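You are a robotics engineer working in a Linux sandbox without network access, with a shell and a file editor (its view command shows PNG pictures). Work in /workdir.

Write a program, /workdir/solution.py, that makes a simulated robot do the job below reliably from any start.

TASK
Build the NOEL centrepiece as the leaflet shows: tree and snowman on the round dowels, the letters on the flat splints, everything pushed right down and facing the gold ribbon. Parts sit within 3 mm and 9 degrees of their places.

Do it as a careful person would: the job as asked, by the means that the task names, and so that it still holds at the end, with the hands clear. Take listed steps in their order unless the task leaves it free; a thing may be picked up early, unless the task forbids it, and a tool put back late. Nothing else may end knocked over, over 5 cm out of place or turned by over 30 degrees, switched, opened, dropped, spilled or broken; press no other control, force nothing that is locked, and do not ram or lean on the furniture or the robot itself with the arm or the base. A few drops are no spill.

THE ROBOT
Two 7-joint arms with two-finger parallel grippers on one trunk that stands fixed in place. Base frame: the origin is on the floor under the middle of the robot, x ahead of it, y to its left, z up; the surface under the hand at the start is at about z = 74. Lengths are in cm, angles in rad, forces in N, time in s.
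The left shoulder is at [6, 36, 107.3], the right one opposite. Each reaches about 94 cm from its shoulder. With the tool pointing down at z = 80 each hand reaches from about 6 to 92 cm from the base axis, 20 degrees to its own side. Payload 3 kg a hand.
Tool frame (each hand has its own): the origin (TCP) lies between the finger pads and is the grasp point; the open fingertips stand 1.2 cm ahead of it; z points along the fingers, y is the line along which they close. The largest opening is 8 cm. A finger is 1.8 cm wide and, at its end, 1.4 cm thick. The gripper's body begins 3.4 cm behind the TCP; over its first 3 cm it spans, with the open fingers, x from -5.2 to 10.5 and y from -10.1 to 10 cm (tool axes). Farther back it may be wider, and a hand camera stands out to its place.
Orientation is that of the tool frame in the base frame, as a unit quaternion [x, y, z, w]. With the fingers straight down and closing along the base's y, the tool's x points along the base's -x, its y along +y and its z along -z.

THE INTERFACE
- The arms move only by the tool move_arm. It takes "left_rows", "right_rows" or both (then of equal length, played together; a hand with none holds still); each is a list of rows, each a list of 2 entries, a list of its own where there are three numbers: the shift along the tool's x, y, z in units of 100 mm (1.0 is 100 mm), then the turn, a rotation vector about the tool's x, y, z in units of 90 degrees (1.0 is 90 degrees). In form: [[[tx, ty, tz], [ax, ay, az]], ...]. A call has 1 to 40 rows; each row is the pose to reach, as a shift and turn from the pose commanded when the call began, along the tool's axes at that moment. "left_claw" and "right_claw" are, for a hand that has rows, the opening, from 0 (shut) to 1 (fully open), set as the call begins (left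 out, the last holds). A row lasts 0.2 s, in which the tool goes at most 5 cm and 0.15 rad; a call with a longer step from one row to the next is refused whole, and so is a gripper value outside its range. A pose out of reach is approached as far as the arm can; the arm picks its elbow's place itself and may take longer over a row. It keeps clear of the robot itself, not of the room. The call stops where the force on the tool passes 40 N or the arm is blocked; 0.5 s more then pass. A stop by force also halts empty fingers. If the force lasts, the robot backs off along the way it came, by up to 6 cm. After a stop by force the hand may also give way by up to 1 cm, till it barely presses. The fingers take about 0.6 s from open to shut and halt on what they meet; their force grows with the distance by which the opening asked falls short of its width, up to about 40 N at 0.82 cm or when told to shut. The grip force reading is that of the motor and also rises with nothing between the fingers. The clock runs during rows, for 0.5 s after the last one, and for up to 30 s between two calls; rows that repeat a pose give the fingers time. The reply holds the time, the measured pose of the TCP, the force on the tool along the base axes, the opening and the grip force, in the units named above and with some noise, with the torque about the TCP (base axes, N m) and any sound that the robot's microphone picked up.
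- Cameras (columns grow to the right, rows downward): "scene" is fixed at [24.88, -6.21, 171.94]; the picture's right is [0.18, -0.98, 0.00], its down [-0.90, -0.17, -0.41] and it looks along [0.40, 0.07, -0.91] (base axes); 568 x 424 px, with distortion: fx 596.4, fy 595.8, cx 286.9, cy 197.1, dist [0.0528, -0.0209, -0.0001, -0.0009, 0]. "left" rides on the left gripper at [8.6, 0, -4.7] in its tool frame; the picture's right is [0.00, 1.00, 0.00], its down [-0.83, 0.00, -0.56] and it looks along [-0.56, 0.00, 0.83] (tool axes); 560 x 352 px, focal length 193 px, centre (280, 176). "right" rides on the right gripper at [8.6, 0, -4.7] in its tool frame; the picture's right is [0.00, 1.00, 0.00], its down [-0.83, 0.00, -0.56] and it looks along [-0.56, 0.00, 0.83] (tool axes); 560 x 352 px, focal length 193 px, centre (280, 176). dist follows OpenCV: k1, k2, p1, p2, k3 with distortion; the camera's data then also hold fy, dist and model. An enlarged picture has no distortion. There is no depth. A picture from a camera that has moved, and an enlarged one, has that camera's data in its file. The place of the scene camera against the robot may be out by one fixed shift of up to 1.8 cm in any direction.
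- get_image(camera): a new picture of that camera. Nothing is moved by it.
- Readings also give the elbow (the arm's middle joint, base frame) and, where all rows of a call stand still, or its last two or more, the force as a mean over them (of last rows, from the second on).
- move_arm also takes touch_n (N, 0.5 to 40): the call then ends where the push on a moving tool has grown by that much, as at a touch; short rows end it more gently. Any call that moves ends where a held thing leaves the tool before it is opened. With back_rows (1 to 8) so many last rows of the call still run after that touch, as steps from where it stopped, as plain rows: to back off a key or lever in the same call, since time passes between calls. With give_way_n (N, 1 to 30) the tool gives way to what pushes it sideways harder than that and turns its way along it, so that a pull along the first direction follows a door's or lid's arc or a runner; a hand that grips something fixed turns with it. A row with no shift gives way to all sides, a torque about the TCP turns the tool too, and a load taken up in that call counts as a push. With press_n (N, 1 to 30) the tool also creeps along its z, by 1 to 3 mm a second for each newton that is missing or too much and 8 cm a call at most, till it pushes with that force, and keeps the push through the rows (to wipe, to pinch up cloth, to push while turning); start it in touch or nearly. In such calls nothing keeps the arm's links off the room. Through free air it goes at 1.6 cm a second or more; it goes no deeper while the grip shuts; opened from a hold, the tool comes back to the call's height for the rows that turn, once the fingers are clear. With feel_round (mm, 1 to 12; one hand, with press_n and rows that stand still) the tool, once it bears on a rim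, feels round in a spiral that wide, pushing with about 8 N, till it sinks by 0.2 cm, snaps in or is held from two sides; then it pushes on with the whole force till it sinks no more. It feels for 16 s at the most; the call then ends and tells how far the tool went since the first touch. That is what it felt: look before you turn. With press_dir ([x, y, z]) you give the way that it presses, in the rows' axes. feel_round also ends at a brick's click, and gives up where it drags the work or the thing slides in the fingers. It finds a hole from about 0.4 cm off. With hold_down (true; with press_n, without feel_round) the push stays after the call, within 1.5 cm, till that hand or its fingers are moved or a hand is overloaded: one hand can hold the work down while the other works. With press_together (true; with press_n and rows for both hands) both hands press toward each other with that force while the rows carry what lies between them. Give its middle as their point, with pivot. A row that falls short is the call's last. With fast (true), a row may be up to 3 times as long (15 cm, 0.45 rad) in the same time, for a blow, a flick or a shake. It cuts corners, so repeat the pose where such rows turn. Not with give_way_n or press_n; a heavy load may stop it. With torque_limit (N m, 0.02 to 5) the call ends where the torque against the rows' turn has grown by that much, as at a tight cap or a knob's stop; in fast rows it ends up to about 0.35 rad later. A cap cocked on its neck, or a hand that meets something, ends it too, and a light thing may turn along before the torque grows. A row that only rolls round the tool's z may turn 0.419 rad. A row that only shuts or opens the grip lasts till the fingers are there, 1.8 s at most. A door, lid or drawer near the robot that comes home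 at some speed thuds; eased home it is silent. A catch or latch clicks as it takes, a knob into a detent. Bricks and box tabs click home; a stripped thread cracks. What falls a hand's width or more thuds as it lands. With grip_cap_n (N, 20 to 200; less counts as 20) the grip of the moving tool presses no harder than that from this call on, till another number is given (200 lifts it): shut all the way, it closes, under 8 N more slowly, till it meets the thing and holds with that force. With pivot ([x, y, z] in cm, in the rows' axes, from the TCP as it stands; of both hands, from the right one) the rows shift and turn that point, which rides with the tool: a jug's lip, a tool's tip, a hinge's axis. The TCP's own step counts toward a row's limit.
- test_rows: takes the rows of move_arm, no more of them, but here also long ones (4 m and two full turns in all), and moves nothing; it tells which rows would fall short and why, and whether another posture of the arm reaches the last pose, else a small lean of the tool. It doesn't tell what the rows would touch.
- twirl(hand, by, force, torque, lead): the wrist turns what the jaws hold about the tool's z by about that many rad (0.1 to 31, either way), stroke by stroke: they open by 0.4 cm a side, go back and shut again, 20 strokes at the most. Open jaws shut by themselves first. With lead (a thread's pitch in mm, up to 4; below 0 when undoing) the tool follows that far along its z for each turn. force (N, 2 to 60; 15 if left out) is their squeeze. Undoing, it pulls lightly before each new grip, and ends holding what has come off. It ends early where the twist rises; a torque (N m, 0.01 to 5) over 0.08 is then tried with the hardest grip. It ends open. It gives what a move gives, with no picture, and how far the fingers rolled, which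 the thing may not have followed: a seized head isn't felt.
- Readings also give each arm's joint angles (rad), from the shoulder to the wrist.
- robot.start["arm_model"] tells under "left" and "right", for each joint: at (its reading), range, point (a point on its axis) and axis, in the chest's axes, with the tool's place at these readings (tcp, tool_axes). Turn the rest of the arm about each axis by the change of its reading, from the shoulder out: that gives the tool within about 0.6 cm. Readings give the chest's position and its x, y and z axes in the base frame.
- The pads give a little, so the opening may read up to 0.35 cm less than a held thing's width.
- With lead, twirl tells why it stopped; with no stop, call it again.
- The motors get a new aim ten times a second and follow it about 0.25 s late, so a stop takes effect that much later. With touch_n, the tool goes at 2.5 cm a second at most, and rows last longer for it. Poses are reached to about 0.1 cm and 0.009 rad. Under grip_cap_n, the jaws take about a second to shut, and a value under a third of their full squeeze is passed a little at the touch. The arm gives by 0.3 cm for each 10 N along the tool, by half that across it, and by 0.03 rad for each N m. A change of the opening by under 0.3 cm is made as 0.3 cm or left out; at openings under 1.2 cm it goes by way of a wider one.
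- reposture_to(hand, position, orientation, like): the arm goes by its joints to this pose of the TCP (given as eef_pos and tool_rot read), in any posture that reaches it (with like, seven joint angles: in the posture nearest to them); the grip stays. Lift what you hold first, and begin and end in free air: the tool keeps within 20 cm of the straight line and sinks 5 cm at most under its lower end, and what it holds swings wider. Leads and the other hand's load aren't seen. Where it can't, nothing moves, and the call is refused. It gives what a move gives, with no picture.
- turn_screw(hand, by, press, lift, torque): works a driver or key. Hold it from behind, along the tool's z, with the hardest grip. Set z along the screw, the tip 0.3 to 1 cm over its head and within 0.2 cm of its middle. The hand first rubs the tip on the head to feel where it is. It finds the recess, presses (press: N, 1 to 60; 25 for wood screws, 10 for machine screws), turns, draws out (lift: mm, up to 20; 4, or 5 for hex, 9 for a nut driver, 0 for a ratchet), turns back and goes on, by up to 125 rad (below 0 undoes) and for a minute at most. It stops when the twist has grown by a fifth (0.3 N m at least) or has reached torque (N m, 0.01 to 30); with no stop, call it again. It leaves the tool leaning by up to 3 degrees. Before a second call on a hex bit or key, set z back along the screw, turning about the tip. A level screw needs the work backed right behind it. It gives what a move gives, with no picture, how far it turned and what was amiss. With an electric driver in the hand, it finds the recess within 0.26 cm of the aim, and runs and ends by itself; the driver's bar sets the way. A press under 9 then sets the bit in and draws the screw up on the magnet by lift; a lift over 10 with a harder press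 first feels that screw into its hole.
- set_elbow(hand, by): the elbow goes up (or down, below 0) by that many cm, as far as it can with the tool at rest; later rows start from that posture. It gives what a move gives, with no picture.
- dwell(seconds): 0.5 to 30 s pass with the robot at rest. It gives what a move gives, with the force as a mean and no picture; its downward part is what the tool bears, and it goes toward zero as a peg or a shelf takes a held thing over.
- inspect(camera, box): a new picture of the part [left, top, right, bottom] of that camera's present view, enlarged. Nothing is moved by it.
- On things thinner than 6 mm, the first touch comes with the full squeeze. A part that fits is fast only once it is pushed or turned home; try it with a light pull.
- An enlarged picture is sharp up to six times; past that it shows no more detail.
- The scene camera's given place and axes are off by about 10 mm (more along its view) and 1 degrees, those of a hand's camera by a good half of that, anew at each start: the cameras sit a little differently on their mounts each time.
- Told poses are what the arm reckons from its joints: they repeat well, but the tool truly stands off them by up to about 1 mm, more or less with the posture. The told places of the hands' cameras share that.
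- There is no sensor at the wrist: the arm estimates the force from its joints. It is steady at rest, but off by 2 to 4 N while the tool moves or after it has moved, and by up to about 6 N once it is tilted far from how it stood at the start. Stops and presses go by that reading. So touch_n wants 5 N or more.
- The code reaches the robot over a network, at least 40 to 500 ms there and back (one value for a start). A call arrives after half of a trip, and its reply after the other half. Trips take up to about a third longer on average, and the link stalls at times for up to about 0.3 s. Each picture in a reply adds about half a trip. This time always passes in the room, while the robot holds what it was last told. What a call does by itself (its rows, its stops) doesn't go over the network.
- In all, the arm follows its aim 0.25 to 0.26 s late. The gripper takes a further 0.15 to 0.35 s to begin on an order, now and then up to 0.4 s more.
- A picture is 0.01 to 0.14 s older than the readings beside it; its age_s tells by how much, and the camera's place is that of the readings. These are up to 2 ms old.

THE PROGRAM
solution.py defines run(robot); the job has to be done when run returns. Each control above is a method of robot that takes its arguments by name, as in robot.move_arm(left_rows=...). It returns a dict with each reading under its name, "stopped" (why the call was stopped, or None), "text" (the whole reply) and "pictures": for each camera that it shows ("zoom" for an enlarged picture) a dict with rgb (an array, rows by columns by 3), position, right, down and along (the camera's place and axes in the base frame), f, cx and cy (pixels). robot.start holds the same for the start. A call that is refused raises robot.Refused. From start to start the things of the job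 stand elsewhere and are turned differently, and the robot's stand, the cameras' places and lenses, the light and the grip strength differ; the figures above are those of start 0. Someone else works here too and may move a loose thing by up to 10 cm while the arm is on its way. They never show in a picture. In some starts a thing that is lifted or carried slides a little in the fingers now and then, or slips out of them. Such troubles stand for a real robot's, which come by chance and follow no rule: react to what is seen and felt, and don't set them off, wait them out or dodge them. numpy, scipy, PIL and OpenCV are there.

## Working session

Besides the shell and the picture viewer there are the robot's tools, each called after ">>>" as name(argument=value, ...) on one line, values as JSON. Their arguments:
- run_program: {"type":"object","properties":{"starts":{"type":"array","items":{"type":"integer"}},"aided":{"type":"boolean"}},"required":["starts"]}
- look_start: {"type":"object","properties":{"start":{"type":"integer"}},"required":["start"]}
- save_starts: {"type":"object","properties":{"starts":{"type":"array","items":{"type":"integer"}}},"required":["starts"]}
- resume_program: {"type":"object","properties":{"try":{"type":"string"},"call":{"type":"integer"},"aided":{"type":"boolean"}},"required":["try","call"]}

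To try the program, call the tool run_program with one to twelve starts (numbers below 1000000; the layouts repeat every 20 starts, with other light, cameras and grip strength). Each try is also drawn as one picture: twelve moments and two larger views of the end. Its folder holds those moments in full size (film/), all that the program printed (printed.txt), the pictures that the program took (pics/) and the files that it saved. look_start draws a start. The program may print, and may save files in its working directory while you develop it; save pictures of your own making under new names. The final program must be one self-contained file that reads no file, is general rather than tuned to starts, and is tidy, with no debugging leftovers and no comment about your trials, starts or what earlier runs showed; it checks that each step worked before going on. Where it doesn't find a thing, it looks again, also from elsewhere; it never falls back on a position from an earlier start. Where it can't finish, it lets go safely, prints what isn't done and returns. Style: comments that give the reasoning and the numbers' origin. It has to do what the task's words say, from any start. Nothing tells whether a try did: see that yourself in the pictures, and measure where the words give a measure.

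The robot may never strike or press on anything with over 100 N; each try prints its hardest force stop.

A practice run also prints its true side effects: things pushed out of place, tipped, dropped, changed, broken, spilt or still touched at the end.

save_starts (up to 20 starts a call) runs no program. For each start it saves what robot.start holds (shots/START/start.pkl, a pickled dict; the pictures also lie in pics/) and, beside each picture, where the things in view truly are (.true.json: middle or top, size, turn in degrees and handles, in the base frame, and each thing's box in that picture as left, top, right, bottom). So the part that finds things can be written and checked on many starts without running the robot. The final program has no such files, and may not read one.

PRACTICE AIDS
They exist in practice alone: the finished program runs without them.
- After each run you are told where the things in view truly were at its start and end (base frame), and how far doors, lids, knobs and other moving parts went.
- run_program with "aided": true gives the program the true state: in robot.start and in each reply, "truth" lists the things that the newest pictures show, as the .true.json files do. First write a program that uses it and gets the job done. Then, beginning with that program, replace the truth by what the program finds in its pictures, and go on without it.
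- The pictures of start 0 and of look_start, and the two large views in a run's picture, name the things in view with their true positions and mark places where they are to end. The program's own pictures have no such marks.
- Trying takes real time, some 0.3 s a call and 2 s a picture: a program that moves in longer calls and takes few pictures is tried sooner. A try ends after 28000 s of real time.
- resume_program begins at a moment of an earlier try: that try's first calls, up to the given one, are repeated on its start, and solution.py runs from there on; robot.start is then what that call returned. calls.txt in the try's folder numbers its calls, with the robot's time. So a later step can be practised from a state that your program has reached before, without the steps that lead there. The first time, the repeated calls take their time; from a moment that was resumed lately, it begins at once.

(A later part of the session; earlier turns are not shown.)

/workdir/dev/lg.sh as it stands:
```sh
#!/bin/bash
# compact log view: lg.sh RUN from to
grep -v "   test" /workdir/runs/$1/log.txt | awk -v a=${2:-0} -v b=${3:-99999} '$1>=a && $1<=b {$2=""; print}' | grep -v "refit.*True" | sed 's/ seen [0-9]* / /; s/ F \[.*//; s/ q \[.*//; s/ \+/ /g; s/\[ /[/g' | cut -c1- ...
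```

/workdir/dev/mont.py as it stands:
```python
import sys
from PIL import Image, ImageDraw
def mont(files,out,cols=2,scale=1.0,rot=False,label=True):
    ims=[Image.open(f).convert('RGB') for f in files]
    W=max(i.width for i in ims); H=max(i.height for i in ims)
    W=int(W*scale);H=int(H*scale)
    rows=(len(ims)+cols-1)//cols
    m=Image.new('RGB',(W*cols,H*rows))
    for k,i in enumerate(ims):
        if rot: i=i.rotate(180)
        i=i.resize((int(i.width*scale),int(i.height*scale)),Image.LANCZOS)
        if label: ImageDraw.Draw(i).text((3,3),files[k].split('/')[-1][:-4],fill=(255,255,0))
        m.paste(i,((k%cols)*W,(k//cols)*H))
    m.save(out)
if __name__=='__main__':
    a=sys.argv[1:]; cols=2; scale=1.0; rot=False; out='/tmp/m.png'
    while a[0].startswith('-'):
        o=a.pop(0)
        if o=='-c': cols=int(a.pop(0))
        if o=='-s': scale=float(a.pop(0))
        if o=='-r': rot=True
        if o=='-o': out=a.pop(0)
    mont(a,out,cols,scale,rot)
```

>>> run_program(starts=[137,138,139,140,141,142,143,144])

```text
start 137: the program ran to its end; ended at 1662 s after 1515 calls; force stops 0; side effects: none; picture: runs/064_start137/film.png
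truly, at the start (base frame, cm): round bamboo dowel middle [59.1, 28.9, 80.4], turned -90.0 degrees; round bamboo dowel middle [59.1, 25.0, 80.4], turned -90.0 degrees; flat bamboo splint middle [39.3, 31.8, 76.5], turned -90.0 degrees; flat bamboo splint middle [39.3, 29.2, 76.5], turned -90.0 degrees; flat bamboo splint middle [39.3, 26.6, 76.5], turned -90.0 degrees; flat bamboo splint middle [39.3, 24.0, 76.5], turned -90.0 degrees; largest green tree tier middle [50.8, 19.0, 75.9], turned -90.0 degrees; large green tree tier middle [54.2, 26.0, 75.9], turned 86.0 degrees; small green tree tier middle [33.2, 32.3, 75.7], turned -131.0 degrees; smallest green tree tier middle [42.8, 18.8, 75.9], turned -90.0 degrees; gold tree star middle [46.0, 24.7, 77.1], turned -171.0 degrees; snowman body middle [71.9, -30.0, 76.2], turned -129.0 degrees; snowman head middle [58.7, -24.5, 76.6], turned -90.0 degrees; black snowman hat middle [62.6, -36.6, 75.9], turned 79.0 degrees; red letter n middle [46.9, -34.8, 78.0], turned 30.0 degrees; red letter o middle [38.1, -21.7, 78.0], turned -13.0 degrees
truly, at the end (base frame, cm): flat bamboo splint middle [42.3, 10.7, 77.2], turned -91.0 degrees; flat bamboo splint middle [42.2, -9.1, 77.2], turned 90.0 degrees; largest green tree tier middle [48.4, 7.2, 78.7], turned -112.0 degrees; large green tree tier middle [48.4, 7.2, 80.7], turned 32.0 degrees; small green tree tier middle [48.4, 7.2, 82.7], turned 46.0 degrees; smallest green tree tier middle [48.4, 7.2, 84.7], turned -32.0 degrees; gold tree star middle [48.4, 7.2, 87.9], turned 91.0 degrees; snowman body middle [48.4, -7.2, 79.9], turned -93.0 degrees; snowman head middle [47.9, -7.1, 83.9], turned -93.0 degrees; black snowman hat middle [48.4, -7.2, 86.7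], turned 108.0 degrees; red letter n middle [42.2, 8.9, 80.8], turned -91.0 degrees; red letter o middle [42.2, 2.6, 80.8], turned -90.0 degrees; red letter e middle [42.3, -3.4, 80.8], turned -90.0 degrees; red letter l middle [42.3, -9.1, 80.8], turned -90.0 degrees
the N: it is not in the hand
The centrepiece is built.

start 138: the program ran to its end; ended at 2296 s after 1520 calls; force stops 0; side effects: none; picture: runs/064_start138/film.png
truly, at the start (base frame, cm): round bamboo dowel middle [59.1, 23.9, 80.4], turned -90.0 degrees; round bamboo dowel middle [59.1, 20.0, 80.4], turned -90.0 degrees; largest green tree tier middle [50.8, 14.0, 75.9], turned -90.0 degrees; large green tree tier middle [45.3, 23.1, 75.9], turned 180.0 degrees; small green tree tier middle [33.2, 30.7, 75.7], turned -88.0 degrees; smallest green tree tier middle [42.8, 13.8, 75.9], turned -90.0 degrees; gold tree star middle [59.2, 12.0, 77.1], turned -90.0 degrees; snowman body middle [57.6, -18.1, 77.1], turned -165.0 degrees; snowman head middle [61.8, -30.7, 76.6], turned -173.0 degrees; black snowman hat middle [62.1, -36.9, 75.9], turned 167.0 degrees; red letter n middle [51.4, -34.4, 78.0], turned 173.0 degrees; red letter o middle [44.5, -27.9, 78.0], turned -12.0 degrees; red letter e middle [44.3, -41.2, 78.0], turned -127.0 degrees; red letter l middle [53.0, -25.1, 78.0], turned -143.0 degrees; centrepiece leaflet middle [77.4, -9.3, 87.3], turned -96.0 degrees; white foam plinth middle [45.8, -5.0, 76.3], turned -90.0 degrees
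truly, at the end (base frame, cm): flat bamboo splint middle [42.3, -14.1, 77.2], turned 90.0 degrees; largest green tree tier middle [48.4, 2.2, 78.7], turned -107.0 degrees; large green tree tier middle [48.4, 2.2, 80.7], turned 118.0 degrees; small green tree tier middle [48.4, 2.2, 82.7], turned 143.0 degrees; smallest green tree tier middle [48.4, 2.2, 84.7], turned -160.0 degrees; gold tree star middle [48.4, 2.2, 87.9], turned -90.0 degrees; snowman body middle [48.4, -12.2, 79.9], turned -90.0 degrees; snowman head middle [47.9, -12.2, 83.9], turned -90.0 degrees; black snowman hat middle [48.4, -12.2, 86.7], turned -149.0 degrees; red letter n middle [42.3, 3.8, 80.8], turned -90.0 degrees; red letter o middle [42.3, -2.4, 80.8], turned 90.0 degrees; red letter e middle [42.2, -8.4, 80.8], turned -90.0 degrees; red letter l middle [42.3, -14.1, 80.8], turned -90.0 degrees
the large tier: it has moved
The centrepiece is built.

start 139: the program ran to its end; ended at 2063 s after 1267 calls; force stops 0; side effects: none; picture: runs/064_start139/film.png
truly, at the start (base frame, cm): round bamboo dowel middle [54.1, 28.9, 80.4], turned -90.0 degrees; round bamboo dowel middle [54.3, 25.1, 80.4], turned -90.0 degrees; flat bamboo splint middle [34.3, 31.8, 76.5], turned -90.0 degrees; flat bamboo splint middle [34.3, 29.2, 76.5], turned -90.0 degrees; flat bamboo splint middle [34.3, 26.6, 76.5], turned -90.0 degrees; flat bamboo splint middle [34.3, 24.0, 76.5], turned -90.0 degrees; largest green tree tier middle [45.8, 19.0, 75.9], turned -90.0 degrees; large green tree tier middle [39.4, 34.0, 75.9], turned 70.0 degrees; small green tree tier middle [27.8, 28.3, 75.6], turned 137.0 degrees; smallest green tree tier middle [37.7, 21.4, 75.9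], turned -124.0 degrees; gold tree star middle [54.2, 17.0, 77.1], turned -90.0 degrees; snowman body middle [52.2, -11.5, 77.1], turned 28.0 degrees; snowman head middle [59.0, -34.8, 76.6], turned 33.0 degrees; black snowman hat middle [31.6, -30.2, 75.9], turned 177.0 degrees; red letter n middle [41.2, -31.1, 78.0], turned -134.0 degrees; red letter o middle [36.1, -23.3, 78.0], turned 174.0 degrees
truly, at the end (base frame, cm): round bamboo dowel middle [40.4, -13.1, 75.2], turned -166.0 degrees; round bamboo dowel middle [39.2, -12.3, 75.7], turned -50.0 degrees; flat bamboo splint middle [34.3, 31.8, 76.5], turned -90.0 degrees; flat bamboo splint middle [34.3, 29.2, 76.5], turned -90.0 degrees; flat bamboo splint middle [34.3, 26.6, 76.5], turned -90.0 degrees; flat bamboo splint middle [34.3, 24.0, 76.5], turned -90.0 degrees; largest green tree tier middle [45.8, 19.0, 75.9], turned -90.0 degrees; large green tree tier middle [48.7, 34.0, 75.9], turned 25.0 degrees; small green tree tier middle [51.9, -21.0, 75.9], turned 81.0 degrees; smallest green tree tier middle [45.7, 28.0, 75.9], turned -125.0 degrees; gold tree star middle [54.2, 17.0, 77.1], turned -90.0 degrees; snowman body middle [52.2, -11.5, 77.1], turned 28.0 degrees; snowman head middle [59.0, -34.8, 76.6], turned 33.0 degrees; black snowman hat middle [31.6, -30.2, 75.9], turned 177.0 degrees; red letter n middle [41.2, -31.1, 78.0], turned -134.0 degrees; red letter o middle [36.1, -23.3, 78.0], turned 174.0 degrees
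the snowman's dowel: it won't go on
the snowman's dowel: it is not on its seat
the snowman's dowel: it is not on its seat
the snowman's dowel: the fingers have no room
the snowman's dowel: the fingers have no room
the snowman's dowel: the fingers have no room
the snowman's dowel: the fingers have no room
the snowman's dowel: it is not in the hand
the snowman's dowel: it is not on its seat
the snowman's dowel: something has been moved
the snowman's dowel: it is not on its seat
the snowman's dowel: there is no room for a grip
the snowman's dowel: there is no room for a grip
Not done: the snowman's dowel, the largest tier, the large tier, the small tier, the smallest tier, the star, the body, the head, the hat, the O's splint, the N's splint, the E's splint, the L's splint, the N, the L, the O, the E

start 140: the program ran to its end; ended at 1883 s after 1403 calls; force stops 0; side effects: none; picture: runs/064_start140/film.png
truly, at the start (base frame, cm): round bamboo dowel middle [74.1, 23.9, 80.4], turned -90.0 degrees; round bamboo dowel middle [74.3, 20.1, 80.4], turned -90.0 degrees; flat bamboo splint middle [54.3, 26.8, 76.5], turned -90.0 degrees; flat bamboo splint middle [54.3, 24.2, 76.5], turned -90.0 degrees; flat bamboo splint middle [54.3, 21.6, 76.5], turned -90.0 degrees; flat bamboo splint middle [54.3, 19.0, 76.5], turned -90.0 degrees; largest green tree tier middle [65.8, 14.0, 75.9], turned -90.0 degrees; large green tree tier middle [48.1, 20.3, 75.7], turned 165.0 degrees; small green tree tier middle [68.3, 23.6, 75.9], turned 31.0 degrees; smallest green tree tier middle [60.3, 19.5, 75.9], turned -107.0 degrees; gold tree star middle [74.2, 12.0, 77.1], turned -90.0 degrees; snowman body middle [74.2, -21.5, 77.1], turned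 -90.0 degrees; snowman head middle [67.8, -34.6, 76.6], turned 95.0 degrees; black snowman hat middle [63.3, -42.0, 75.9], turned 147.0 degrees; red letter n middle [60.4, -30.0, 78.0], turned 110.0 degrees; red letter o middle [56.3, -25.3, 78.0], turned -90.0 degrees
truly, at the end (base frame, cm): flat bamboo splint middle [57.2, -14.1, 77.2], turned -90.0 degrees; flat bamboo splint middle [57.2, 5.6, 77.2], turned -90.0 degrees; largest green tree tier middle [63.4, 2.2, 78.7], turned -110.0 degrees; large green tree tier middle [63.4, 2.2, 80.7], turned -73.0 degrees; small green tree tier middle [63.4, 2.2, 82.7], turned -12.0 degrees; smallest green tree tier middle [63.4, 2.2, 84.7], turned -119.0 degrees; gold tree star middle [63.4, 2.2, 87.9], turned -90.0 degrees; snowman body middle [63.5, -12.2, 79.9], turned -90.0 degrees; snowman head middle [62.9, -12.2, 83.9], turned -90.0 degrees; black snowman hat middle [63.5, -12.2, 86.7], turned 116.0 degrees; red letter n middle [57.2, 3.8, 80.8], turned -90.0 degrees; red letter o middle [57.2, -2.5, 80.8], turned -90.0 degrees; red letter e middle [57.2, -8.4, 80.8], turned -90.0 degrees; red letter l middle [57.3, -14.1, 80.8], turned -90.0 degrees
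The centrepiece is built.

start 141: the program ran to its end; ended at 1717 s after 1449 calls; force stops 0; side effects: none; picture: runs/064_start141/film.png
truly, at the start (base frame, cm): round bamboo dowel middle [54.1, 33.9, 80.4], turned -90.0 degrees; round bamboo dowel middle [54.1, 30.0, 80.4], turned -90.0 degrees; largest green tree tier middle [45.8, 24.0, 75.9], turned -90.0 degrees; large green tree tier middle [32.9, 43.8, 75.7], turned -178.0 degrees; small green tree tier middle [49.5, 40.6, 75.9], turned -52.0 degrees; smallest green tree tier middle [37.8, 23.8, 75.9], turned -90.0 degrees; gold tree star middle [54.2, 22.0, 77.1], turned -90.0 degrees; snowman body middle [53.7, -8.0, 77.1], turned -103.0 degrees; snowman head middle [42.7, -31.7, 76.6], turned -169.0 degrees; black snowman hat middle [30.4, -24.0, 75.9], turned 77.0 degrees; red letter n middle [45.9, -26.3, 78.0], turned 2.0 degrees; red letter o middle [36.3, -15.4, 78.0], turned -90.0 degrees; red letter e middle [33.8, -32.0, 78.0], turned 1.0 degrees; red letter l middle [46.1, -14.4, 78.0], turned 158.0 degrees; white foam plinth middle [40.8, 5.0, 76.3], turned -90.0 degrees; centrepiece work board middle [43.8, 5.0, 75.6], turned -90.0 degrees
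truly, at the end (base frame, cm): largest green tree tier middle [43.4, 12.3, 78.7], turned -125.0 degrees; large green tree tier middle [43.4, 12.3, 80.7], turned 105.0 degrees; small green tree tier middle [43.4, 12.3, 82.7], turned -75.0 degrees; smallest green tree tier middle [43.4, 12.3, 84.7], turned -91.0 degrees; gold tree star middle [43.4, 12.3, 87.9], turned -90.0 degrees; snowman body middle [43.4, -2.1, 79.9], turned -90.0 degrees; snowman head middle [42.9, -2.1, 83.9], turned -90.0 degrees; black snowman hat middle [43.4, -2.1, 86.7], turned 90.0 degrees; red letter n middle [37.2, 14.0, 80.8], turned -90.0 degrees; red letter o middle [37.2, 7.7, 80.8], turned -90.0 degrees; red letter e middle [37.2, 1.5, 80.8], turned -90.0 degrees; red letter l middle [37.2, -4.1, 80.8], turned -90.0 degrees
The centrepiece is built.

start 142: the program ran to its end; ended at 1760 s after 1524 calls; force stops 0; side effects: none; picture: runs/064_start142/film.png
truly, at the start (base frame, cm): round bamboo dowel middle [59.1, 18.9, 80.4], turned -90.0 degrees; round bamboo dowel middle [59.1, 15.0, 80.4], turned -90.0 degrees; largest green tree tier middle [50.8, 9.0, 75.9], turned -90.0 degrees; large green tree tier middle [50.8, 17.0, 75.9], turned -90.0 degrees; small green tree tier middle [34.0, 22.7, 75.9], turned -115.0 degrees; smallest green tree tier middle [42.8, 8.8, 75.9], turned -90.0 degrees; gold tree star middle [59.2, 7.0, 77.1], turned -90.0 degrees; snowman body middle [57.5, -28.0, 77.1], turned -166.0 degrees; snowman head middle [44.6, -39.7, 76.6], turned -12.0 degrees; black snowman hat middle [61.9, -39.1, 75.9], turned 73.0 degrees; red letter n middle [52.5, -44.1, 78.0], turned 139.0 degrees; red letter o middle [43.1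, -33.2, 78.0], turned -147.0 degrees; red letter e middle [35.9, -44.2, 78.0], turned -106.0 degrees; red letter l middle [53.8, -34.3, 78.0], turned -16.0 degrees; centrepiece leaflet middle [78.0, -2.0, 87.3], turned -86.0 degrees; white foam plinth middle [45.8, -10.0, 76.3], turned -90.0 degrees
truly, at the end (base frame, cm): flat bamboo splint middle [42.3, -19.1, 77.2], turned 90.0 degrees; largest green tree tier middle [48.5, -2.9, 78.7], turned -103.0 degrees; large green tree tier middle [48.4, -2.9, 80.7], turned -105.0 degrees; small green tree tier middle [48.4, -2.9, 82.7], turned -163.0 degrees; smallest green tree tier middle [48.4, -2.9, 84.7], turned -90.0 degrees; gold tree star middle [48.4, -2.9, 87.9], turned -90.0 degrees; snowman body middle [48.4, -17.2, 79.9], turned -87.0 degrees; snowman head middle [47.9, -17.2, 83.9], turned -90.0 degrees; black snowman hat middle [48.4, -17.2, 86.7], turned -135.0 degrees; red letter n middle [42.3, -1.1, 80.8], turned -90.0 degrees; red letter o middle [42.3, -7.5, 80.8], turned -90.0 degrees; red letter e middle [42.3, -13.5, 80.8], turned -90.0 degrees; red letter l middle [42.3, -19.1, 80.8], turned -90.0 degrees
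the N's splint: stopped in row 6 (left hand): the held thing left the tool; the commanded pose is now the measured one
The centrepiece is built.

start 143: the program ran to its end; ended at 1948 s after 1725 calls; force stops 0; side effects: none; picture: runs/064_start143/film.png
truly, at the start (base frame, cm): round bamboo dowel middle [74.1, 33.9, 80.4], turned -90.0 degrees; round bamboo dowel middle [74.3, 30.1, 80.4], turned -90.0 degrees; flat bamboo splint middle [54.3, 36.8, 76.5], turned -90.0 degrees; flat bamboo splint middle [54.3, 34.2, 76.5], turned -90.0 degrees; flat bamboo splint middle [54.3, 31.6, 76.5], turned -90.0 degrees; flat bamboo splint middle [54.3, 29.0, 76.5], turned -90.0 degrees; largest green tree tier middle [65.8, 24.0, 75.9], turned -90.0 degrees; large green tree tier middle [77.1, 40.0, 75.9], turned 179.0 degrees; small green tree tier middle [49.9, 31.8, 75.9], turned 159.0 degrees; smallest green tree tier middle [57.5, 25.7, 75.9], turned -25.0 degrees; gold tree star middle [74.2, 22.0, 77.1], turned -90.0 degrees; snowman body middle [75.4, -7.6, 77.1], turned 138.0 degrees; snowman head middle [56.0, -22.4, 76.6], turned 146.0 degrees; black snowman hat middle [70.5, -27.1, 75.9], turned -113.0 degrees; red letter n middle [64.8, -24.4, 78.0], turned -90.0 degrees; red letter o middle [56.3, -15.4, 78.0], turned -90.0 degrees
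truly, at the end (base frame, cm): largest green tree tier middle [63.4, 12.3, 78.7], turned -180.0 degrees; large green tree tier middle [63.4, 12.3, 80.7], turned 158.0 degrees; small green tree tier middle [63.4, 12.3, 82.7], turned 103.0 degrees; smallest green tree tier middle [63.4, 12.3, 84.7], turned -32.0 degrees; gold tree star middle [63.4, 12.2, 87.9], turned -91.0 degrees; snowman body middle [63.4, -2.1, 79.9], turned -90.0 degrees; snowman head middle [62.9, -2.1, 83.9], turned -90.0 degrees; black snowman hat middle [63.4, -2.1, 86.7], turned -128.0 degrees; red letter n middle [57.1, 13.9, 80.8], turned -90.0 degrees; red letter o middle [57.2, 7.6, 80.8], turned -90.0 degrees; red letter e middle [57.2, 1.6, 80.8], turned -90.0 degrees; red letter l middle [57.2, -4.1, 80.8], turned -90.0 degrees
the largest tier: stopped in row 3 (left hand): the held thing left the tool; the commanded pose is now the measured one
the largest tier: there is no place to put it
the head: the fingers have no room
The centrepiece is built.

start 144: the program ran to its end; ended at 1583 s after 1467 calls; force stops 0; side effects: none; picture: runs/064_start144/film.png
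truly, at the start (base frame, cm): round bamboo dowel middle [59.1, 18.9, 80.4], turned -90.0 degrees; round bamboo dowel middle [59.1, 15.0, 80.4], turned -90.0 degrees; flat bamboo splint middle [39.3, 21.8, 76.5], turned -90.0 degrees; flat bamboo splint middle [39.3, 19.2, 76.5], turned -90.0 degrees; flat bamboo splint middle [39.3, 16.6, 76.5], turned -90.0 degrees; flat bamboo splint middle [39.3, 14.0, 76.5], turned -90.0 degrees; largest green tree tier middle [50.8, 9.0, 75.9], turned -90.0 degrees; large green tree tier middle [34.9, 27.8, 75.9], turned 79.0 degrees; small green tree tier middle [33.3, -0.6, 75.7], turned -169.0 degrees; smallest green tree tier middle [42.8, 8.8, 75.9], turned -90.0 degrees; gold tree star middle [62.3, 13.7, 77.1], turned 97.0 degrees; snowman body middle [68.3, -35.5, 76.2], turned -165.0 degrees; snowman head middle [54.7, -34.7, 76.6], turned -124.0 degrees; black snowman hat middle [60.2, -46.2, 75.9], turned 101.0 degrees; red letter n middle [49.2, -43.6, 78.0], turned 164.0 degrees; red letter o middle [43.5, -29.1, 78.0], turned -63.0 degrees
truly, at the end (base frame, cm): flat bamboo splint middle [42.3, -19.1, 77.2], turned 90.0 degrees; largest green tree tier middle [48.4, -2.8, 78.7], turned -104.0 degrees; large green tree tier middle [48.4, -2.8, 80.7], turned -51.0 degrees; small green tree tier middle [48.4, -2.8, 82.7], turned 84.0 degrees; smallest green tree tier middle [48.4, -2.8, 84.7], turned -90.0 degrees; gold tree star middle [48.4, -2.8, 87.9], turned 90.0 degrees; snowman body middle [48.5, -17.2, 79.9], turned -87.0 degrees; snowman head middle [47.9, -17.2, 83.9], turned -89.0 degrees; black snowman hat middle [48.5, -17.2, 86.7], turned 146.0 degrees; red letter n middle [42.2, -1.2, 80.8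], turned -90.0 degrees; red letter o middle [42.2, -7.4, 80.8], turned -90.0 degrees; red letter e middle [42.2, -13.4, 80.8], turned -90.0 degrees; red letter l middle [42.3, -19.1, 80.8], turned -90.0 degrees
The centrepiece is built.
```

```bash
cd /workdir/dev; ./lg.sh 064_start139 | head -150
```

```text
27 calib left [40.85 -0.01 77.61]
74 calib right [40.76 -0.03 77.74]
98 find: missing [] found cpu 54
98 == BUILD 0 the tree's dowel
101 PICK the tree's dowel left cost 0.68 w 0.6 open 2.0 at [0. 0. 8.8] from [54.2 25.1 80.3] yaw -60 to [43.3 7.2 75.6] yaw -90 lean [0. -0.] rise 0.00
111 close 0.00 True 0.54 31.8
112 hand w 0.54 N 31.8 rel [-0.03 0. 0.02] [0. 0. 0.] [3] sc 0.94 n 1 z 83.96
115 hand w 0.51 N 32.1 rel [0. 0.05 0.02] [0.5 1.8 -0.2] [4] sc 0.93 n 48 z 87.84
124 sight [0.09 0.04 0. ]
127 hand w 0.51 N 31.7 rel [-0. 0.06 0.04] [0.4 1.7 -0.6] [5] sc 0.88 n 1 z 90.78
129 hand w 0.51 N 31.6 rel [0. 0.06 0.53] [0.2 -0.3 -0.6] [6] sc 0.97 n 2 z 88.05
133 hand w 0.51 N 32.4 rel [-0.04 0.06 0.54] [-0. -2.3 -0.6] [7] sc 0.98 n 3 z 86.75
133 sink 0.55 True foot [0.06 -0.42 -0.01]
136 hand w 0.54 N 31.8 rel [-0.04 0.06 0.54] [-0. -2.3 -0.6] [8] sc 0.99 n 1 z 85.13
136 sink 1.0 True foot [0.09 -0.4 0.02]
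136 let go w 0.54 31.8
151 examine the tree's dowel (array([0.12, 0.04, -0.07]), 'yaw 156.7 tilt 0.3') [9] sc 0.94 seen 46
151 == BUILD 1 the snowman's dowel
152 PICK the snowman's dowel left cost 0.77 w 0.6 open 2.0 at [0. 0. 8.8] from [54.1 28.8 80.3] yaw -60 to [43.3 -7.2 75.6] yaw -90 lean [0. -0.] rise 0.00
162 close 0.00 True 0.54 32.2
163 hand w 0.54 N 32.2 rel [-0.02 0. 0.05] [0. 0. 0.] [12] sc 0.90 n 1 z 83.98
166 hand w 0.54 N 31.7 rel [-0. 0.06 0.05] [0.2 1. -0.1] [13] sc 0.93 n 1 z 87.86
175 sight [0.11 0. 0. ]
178 hand w 0.54 N 32.2 rel [0.62 -0.01 0.21] [-0.2 -2.7 0. ] [14] sc 0.95 n 9 z 90.82
180 hand w 0.54 N 31.7 rel [0.49 0. 1.2 ] [-0.5 -5.5 -0.2] [15] sc 0.95 n 12 z 88.21
184 hand w 0.54 N 32.1 rel [0.41 0.01 1.14] [-0.6 -6.6 -0.1] [16] sc 0.96 n 3 z 87.36
184 sink 0.55 True foot [-0.03 -0.33 0.04]
187 hand w 0.54 N 31.8 rel [0.5 0.01 0.2 ] [-0.8 -7. -0.2] [17] sc 0.97 n 3 z 85.87
187 sink 1.0 False foot [0.04 -0.43 1.15]
189 hand w 0.54 N 32.3 rel [0.5 0.01 0.22] [-0.5 -5.5 0.1] [18] sc 0.92 n 1 z 90.90
198 sight [0. 0. 0.]
201 hand w 0.51 N 32.0 rel [0.49 0. 0.22] [-0.4 -6. -0.5] [19] sc 0.89 n 1 z 90.93
203 hand w 0.51 N 32.1 rel [0.5 0. 0.22] [-0.3 -5.8 -0.5] [20] sc 0.91 n 1 z 88.19
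207 hand w 0.51 N 32.1 rel [0.56 -0. 0.14] [-0.9 -10.7 -0.4] [21] sc 0.95 n 3 z 86.47
207 sink 0.55 True foot [0.1 -0.77 0.2 ]
208 STOP row 5 (left hand): the force on the tool changed by as much as was asked [] [43.38, -7.8, 86.23] [-0.5, 1.5, 0.8]
209 STOP row 8 (left hand): the force on the tool changed by as much as was asked [] [43.29, -7.59, 86.13] [-0.3, -0.4, 0.8]
210 hand w 0.51 N 32.6 rel [0.54 -0.01 0.15] [-0.7 -10.7 -0.2] [22] sc 0.96 n 3 z 86.07
210 sink 1.0 False foot [0. -0.66 1.44]
212 hand w 0.54 N 31.8 rel [0.57 -0. 0.17] [-0.6 -8.3 -0.1] [23] sc 0.92 n 1 z 90.85
221 sight [0. 0. 0.]
224 hand w 0.54 N 32.2 rel [0.53 0. 0.18] [-0.6 -8.4 0. ] [24] sc 0.92 n 1 z 90.82
226 hand w 0.54 N 31.6 rel [0.53 0. 0.18] [-0.6 -8.5 0.1] [25] sc 0.91 n 1 z 88.16
230 hand w 0.54 N 31.8 rel [0.53 -0.01 0.18] [-0.5 -8.4 -0.4] [26] sc 0.90 n 3 z 86.60
230 sink 0.55 True foot [0.02 0.06 0.29]
231 STOP row 4 (left hand): the force on the tool changed by as much as was asked [] [43.25, -7.9, 86.68] [-0.1, -0.3, 1.1]
232 STOP row 7 (left hand): the force on the tool changed by as much as was asked [] [43.24, -7.77, 86.63] [0.3, 0.5, 1.6]
233 hand w 0.54 N 32.3 rel [0.52 -0.01 0.15] [-0.5 -8.4 -0.4] [27] sc 0.91 n 3 z 86.57
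233 sink 1.0 False foot [0.01 0.1 1.92]
235 hand w 0.54 N 32.0 rel [0.52 0. 0.15] [-0.6 -8.8 -0.4] [28] sc 0.91 n 1 z 90.79
244 sight [0. 0. 0.]
247 hand w 0.54 N 31.7 rel [0.52 0. 0.16] [-0.6 -8.7 -0.5] [29] sc 0.91 n 1 z 90.92
249 hand w 0.54 N 32.0 rel [0.52 0. 0.16] [-0.6 -8.6 -0.5] [30] sc 0.91 n 1 z 88.06
253 hand w 0.54 N 31.9 rel [0.52 -0. 0.15] [-0.6 -8.5 -0.4] [31] sc 0.92 n 3 z 86.62
253 sink 0.55 True foot [-0.02 -0.03 0.32]
254 STOP row 4 (left hand): the force on the tool changed by as much as was asked [] [43.2, -7.75, 86.59] [-0.5, 0.1, 2.3]
255 STOP row 14 (left hand): the force on the tool changed by as much as was asked [] [43.09, -7.62, 85.86] [0.1, -0.3, 2.0]
256 hand w 0.54 N 31.4 rel [0.5 0. 0.12] [-0.8 -8.7 -0. ] [32] sc 0.97 n 3 z 85.82
256 sink 1.0 False foot [-0.12 0.08 1.2 ]
258 hand w 0.54 N 31.9 rel [0.52 0.01 0.14] [-0.7 -7.6 0.1] [33] sc 0.90 n 1 z 90.82
267 sight [0. 0. 0.]
270 hand w 0.54 N 32.0 rel [0.51 0.01 0.15] [-0.8 -7.4 0. ] [34] sc 0.92 n 1 z 90.89
272 hand w 0.54 N 31.5 rel [0.52 0.01 0.15] [-0.6 -7. -0.5] [35] sc 0.91 n 1 z 88.07
276 hand w 0.54 N 31.5 rel [0.54 -0.01 0.15] [-0.2 -6.3 -0.4] [36] sc 0.92 n 3 z 86.60
276 sink 0.55 True foot [-0.02 0.21 0.3 ]
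279 hand w 0.51 N 32.6 rel [0.76 0.09 -0.8 ] [-0.2 -10.5 1.5] [37] sc 0.97 n 3 z 85.08
279 sink 1.0 False foot [0.08 -0.36 1.41]
281 hand w 0.51 N 32.0 rel [0.81 0.08 -0.79] [-0.3 -8.5 1.4] [38] sc 0.94 n 1 z 90.81
290 sight [0.1 0.18 0. ]
293 hand w 0.51 N 31.7 rel [0.86 0.08 -0.77] [-0.2 -8.3 1.3] [39] sc 0.95 n 1 z 89.90
295 hand w 0.51 N 31.6 rel [0.87 0.08 -0.76] [-0.3 -9.3 1.3] [40] sc 0.93 n 1 z 87.13
299 hand w 0.51 N 32.2 rel [0.85 0.08 -0.77] [-0.4 -8.9 1.3] [41] sc 0.96 n 3 z 85.68
299 sink 0.55 False foot [0.14 -0.1 0.36]
301 hand w 0.51 N 32.0 rel [0.84 0.07 -0.79] [-0.4 -7.2 1.2] [42] sc 0.95 n 1 z 89.89
310 sight [0.11 0.25 0. ]
313 hand w 0.51 N 31.9 rel [0.84 0.08 -0.79] [-0.2 -6.8 1.3] [43] sc 0.96 n 1 z 89.94
315 hand w 0.51 N 32.0 rel [0.84 0.08 -0.79] [-0.3 -7.8 1.3] [44] sc 0.95 n 1 z 87.07
318 STOP row 10 (left hand): the force on the tool changed by as much as was asked [] [43.22, -7.63, 85.97] [-0.5, 0.1, 5.6]
319 hand w 0.51 N 31.8 rel [0.85 0.07 -0.79] [-0.5 -8.1 1.2] [45] sc 0.96 n 3 z 85.89
319 sink 0.55 False foot [-0. -0.14 0.57]
321 hand w 0.51 N 31.4 rel [0.83 0.07 -0.8 ] [-0.4 -6.7 1.3] [46] sc 0.95 n 1 z 89.67
330 sight [0.09 0.28 0. ]
333 hand w 0.51 N 31.8 rel [0.83 0.07 -0.8 ] [-0.3 -6.9 1.3] [47] sc 0.96 n 1 z 89.90
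335 hand w 0.51 N 32.2 rel [0.84 0.07 -0.79] [-0.3 -7. 1.3] [48] sc 0.95 n 1 z 87.16
339 hand w 0.51 N 32.3 rel [0.86 0.07 -0.77] [-0.5 -8.9 1.2] [49] sc 0.95 n 3 z 85.57
339 sink 0.55 True foot [0.02 -0.26 0.22]
340 STOP row 8 (left hand): the force on the tool changed by as much as was asked [] [43.35, -8.09, 84.6] [-0.6, 0.6, 2.8]
341 STOP row 8 (left hand): the force on the tool changed by as much as was asked [] [43.3, -7.95, 84.57] [-0.5, -0.2, 2.2]
342 hand w 0.51 N 31.4 rel [0.84 0.09 -0.79] [-0.4 -8.4 1.5] [50] sc 0.98 n 3 z 84.54
342 sink 1.0 False foot [0.03 -0.26 0.86]
344 hand w 0.51 N 32.1 rel [0.83 0.09 -0.81] [-0.1 -6.3 1.5] [51] sc 0.93 n 1 z 89.78
344 MISHAP insert it won't go on
344 MISHAP step it won't go on
345 PUT AWAY
351 hand w 0.51 N 32.0 rel [0.84 0.08 -0.83] [-0.1 -4.6 1.6] [52] sc 0.94 n 1 z 86.91
353 let go w 0.49 32.4
398 find: missing [] found [("the snowman's dowel", [54.0, 29.1, 80.3], 3)] cpu 0
398 study the snowman's dowel (array([54. , 29.1, 80.3]), 'up', array([-0.05, 0.03, 1. ]), 'yaw -179')
399 PICK the snowman's dowel left cost 0.76 w 0.6 open 2.0 at [0. 0. 8.8] from [54. 29.1 80.3] yaw -44 to [43.3 -7.2 75.6] yaw -90 lean [0. -0.] rise 0.00
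410 close 0.00 True 0.54 32.2
411 hand w 0.54 N 32.2 rel [-0.03 0. 0.02] [0. 0. 0.] [56] sc 0.93 n 1 z 83.94
414 hand w 0.54 N 31.7 rel [-0.03 0.06 0.02] [0.3 0.3 0. ] [57] sc 0.95 n 1 z 87.81
423 sight [0. 0. 0.]
426 hand w 0.54 N 32.0 rel [0.01 0.05 0.03] [0.2 0.2 -0.4] [58] sc 0.98 n 1 z 90.79
428 hand w 0.54 N 32.0 rel [0.01 0.05 0.03] [0.2 0.1 -0.4] [59] sc 0.98 n 1 z 88.05
432 hand w 0.54 N 32.1 rel [0.03 0.05 0.03] [0.4 1.8 -0.3] [60] sc 0.98 n 3 z 86.26
432 sink 0.55 True foot [-0.09 0.24 0.01]
435 hand w 0.54 N 31.9 rel [0.03 0.05 0.03] [0.4 1.8 -0.3] [61] sc 0.99 n 1 z 84.61
435 sink 1.0 True foot [-0.01 0.3 0.01]
435 let go w 0.54 31.9
450 examine the snowman's dowel [62] sc 0.02 seen 51
450 MISHAP examine it is not on its seat
450 MISHAP step it is not on its seat
480 find: missing [] found [("the snowman's dowel", [35.5, 2.4, 83.5], 8)] cpu 28
494 study the snowman's dowel (array([35.5, 2.4, 83.3]), 'up', array([0.05, -0.12, 0.99]), 'yaw -67') [64] sc 0.75 d [0.05 0.02 -0.22] r [-0.1 -0.1 0.5] n1
497 PICK the snowman's dowel right cost 0.68 w 0.6 open 2.0 at [0. 0. 8.8] from [35.5 2.4 83.3] yaw 98 to [43.3 -7.2 75.6] yaw 90 lean [0. -0.] rise 0.00
507 close 0.00 True 0.51 31.8
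508 hand w 0.51 N 31.8 rel [0.05 0.01 1.17] [0.2 -8.4 -0.2] [67] sc 0.94 n 48 z 86.86
511 hand w 0.51 N 32.2 rel [0.16 0.02 1.17] [0.1 -5.6 -0.5] [68] sc 0.91 n 1 z 89.89
520 sight [0. 0. 0.]
523 hand w 0.51 N 31.7 rel [0.29 0.03 1.19] [0.1 -0.7 -0.3] [69] sc 0.93 n 1 z 91.85
525 hand w 0.51 N 31.6 rel [0.27 0.03 1.2 ] [0.1 -0.5 -0.3] [70] sc 0.93 n 1 z 89.19
529 hand w 0.51 N 32.1 rel [0.32 0.03 1.2 ] [0. 0.9 -0.2] [71] sc 0.96 n 3 z 87.43
529 sink 0.55 True foot [-0.03 -0.2 0.01]
532 hand w 0.51 N 31.8 rel [0.32 0.03 1.2 ] [0. 0.6 -0.3] [72] sc 0.97 n 3 z 85.84
532 sink 1.0 True foot [-0.01 -0.22 0.07]
532 let go w 0.51 31.8
547 examine the snowman's dowel [73] sc 0.05 seen 51
547 MISHAP examine it is not on its seat
547 MISHAP step it is not on its seat
575 find: missing [] found [("the snowman's dowel", [50.2, -3.9, 76.7], 73)] cpu 30
589 study the snowman's dowel (array([50.2, -3.9, 76.7]), 'up', array([0.15, 0.95, 0.29]), 'yaw 81') [75] sc 0.95 d [0.01 0. 0.02] r [1.1 6.5 2. ] n1
590 PICK the snowman's dowel right cost 2.56 w 0.6 open 2.0 at [0. 0. 8.8] from [50.2 -3.9 76.7] yaw 81 to [43.3 -7.2 75.6] yaw 75 lean [56. -15.] rise 0.00
596 STOP row 8 (right hand): the force on the tool changed by as much as was asked [] [50.76, -0.68, 79.08] [0.9, -2.3, 1.1]
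596 MISHAP pick the fingers have no room
596 MISHAP pick the fingers have no room
596 MISHAP step the fingers have no room
614 study the snowman's dowel (array([50.2, -3.9, 76.7]), 'up', array([0.16, 0.95, 0.29]), 'yaw 80') [77] sc 0.97 d [0.03 -0.04 -0.03] r [0.5 5.2 1.3] n1
615 PICK the snowman's dowel right cost 2.69 w 0.6 open 2.0 at [0. 0. 8.8] from [50.2 -3.9 76.7] yaw 87 to [43.3 -7.2 75.6] yaw 75 lean [56. -15.] rise 0.00
621 STOP row 9 (right hand): the force on the tool changed by as much as was asked [] [50.93, -0.66, 78.75] [0.6, -1.8, 1.7]
621 MISHAP pick the fingers have no room
621 MISHAP pick the fingers have no room
621 MISHAP step the fingers have no room
639 study the snowman's dowel (array([50.3, -3.9, 76.7]), 'up', array([0.18, 0.94, 0.28]), 'yaw 79') [79] sc 0.97 d [0.1 -0.05 -0.04] r [0.2 3.7 -0.1] n1
642 untwist right [-0.12 -0.64 -0.28 2.27 -0.17 1.49 -0.34]
643 PICK the snowman's dowel left cost 2.77 w 0.6 open 2.0 at [0. 0. 8.8] from [50.3 -3.9 76.7] yaw -95 to [43.3 -7.2 75.6] yaw 165 lean [-15. -56.] rise 0.00
649 STOP row 9 (left hand): the force on the tool changed by as much as was asked [] [51.06, -0.61, 78.76] [0.0, 1.8, 1.3]
649 MISHAP pick the fingers have no room
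649 MISHAP pick the fingers have no room
649 MISHAP step the fingers have no room
```

View /workdir/runs/064_start139/film.png

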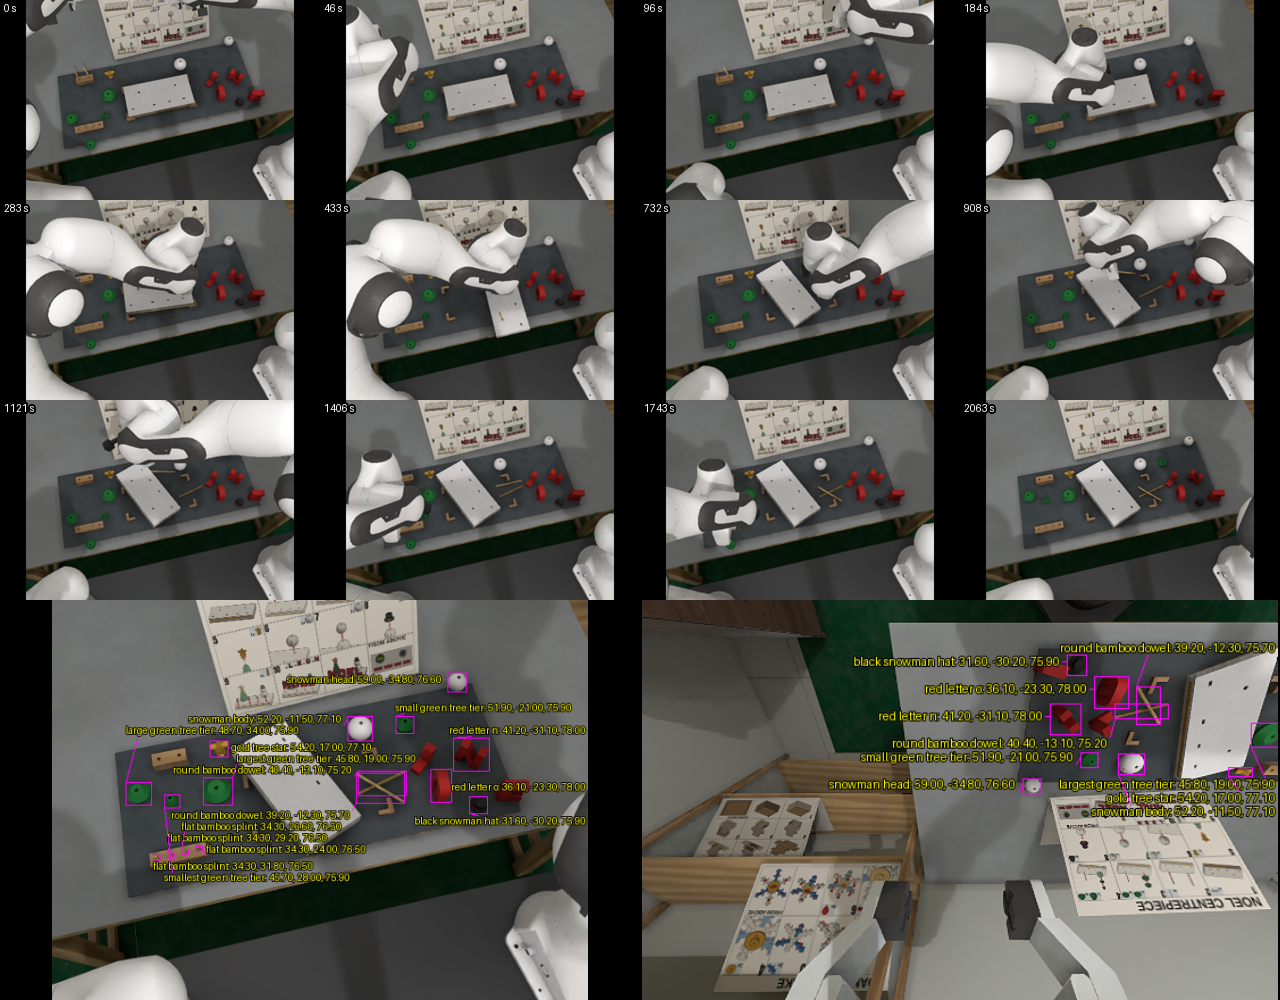

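```bash
cd /workdir/dev; ls ../runs/064_start139/ov | sed -n 1,40p | tr '\n' ' '; cd ../runs/064_start139/ov; python3 ../../../dev/mont.py -c 3 -s 0.9 013*.jpg 014*.jpg 015*.jpg 016*.jpg 017*.jpg 018*.jpg 019*.jpg 021*.jpg 022*.jpg
```

```text
001_refit_tree_dowel.jpg 001_refit_tree_dowel.pkl 002_refit_tree_dowel.jpg 002_refit_tree_dowel.pkl 003_hand_tree_dowel.jpg 003_hand_tree_dowel.pkl 004_hand_tree_dowel.jpg 004_hand_tree_dowel.pkl 005_hand_tree_dowel.jpg 005_hand_tree_dowel.pkl 006_hand_tree_dowel.jpg 006_hand_tree_dowel.pkl 007_hand_tree_dowel.jpg 007_hand_tree_dowel.pkl 008_hand_tree_dowel.jpg 008_hand_tree_dowel.pkl 009_exam_tree_dowel.jpg 009_exam_tree_dowel.pkl 010_refit_snowman_dowel.jpg 010_refit_snowman_dowel.pkl 011_refit_snowman_dowel.jpg 011_refit_snowman_dowel.pkl 012_hand_snowman_dowel.jpg 012_hand_snowman_dowel.pkl 013_hand_snowman_dowel.jpg 013_hand_snowman_dowel.pkl 014_hand_snowman_dowel.jpg 014_hand_snowman_dowel.pkl 015_hand_snowman_dowel.jpg 015_hand_snowman_dowel.pkl 016_hand_snowman_dowel.jpg 016_hand_snowman_dowel.pkl 017_hand_snowman_dowel.jpg 017_hand_snowman_dowel.pkl 018_hand_snowman_dowel.jpg 018_hand_snowman_dowel.pkl 019_hand_snowman_dowel.jpg 019_hand_snowman_dowel.pkl 020_hand_snowman_dowel.jpg 020_hand_snowman_dowel.pkl 
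```

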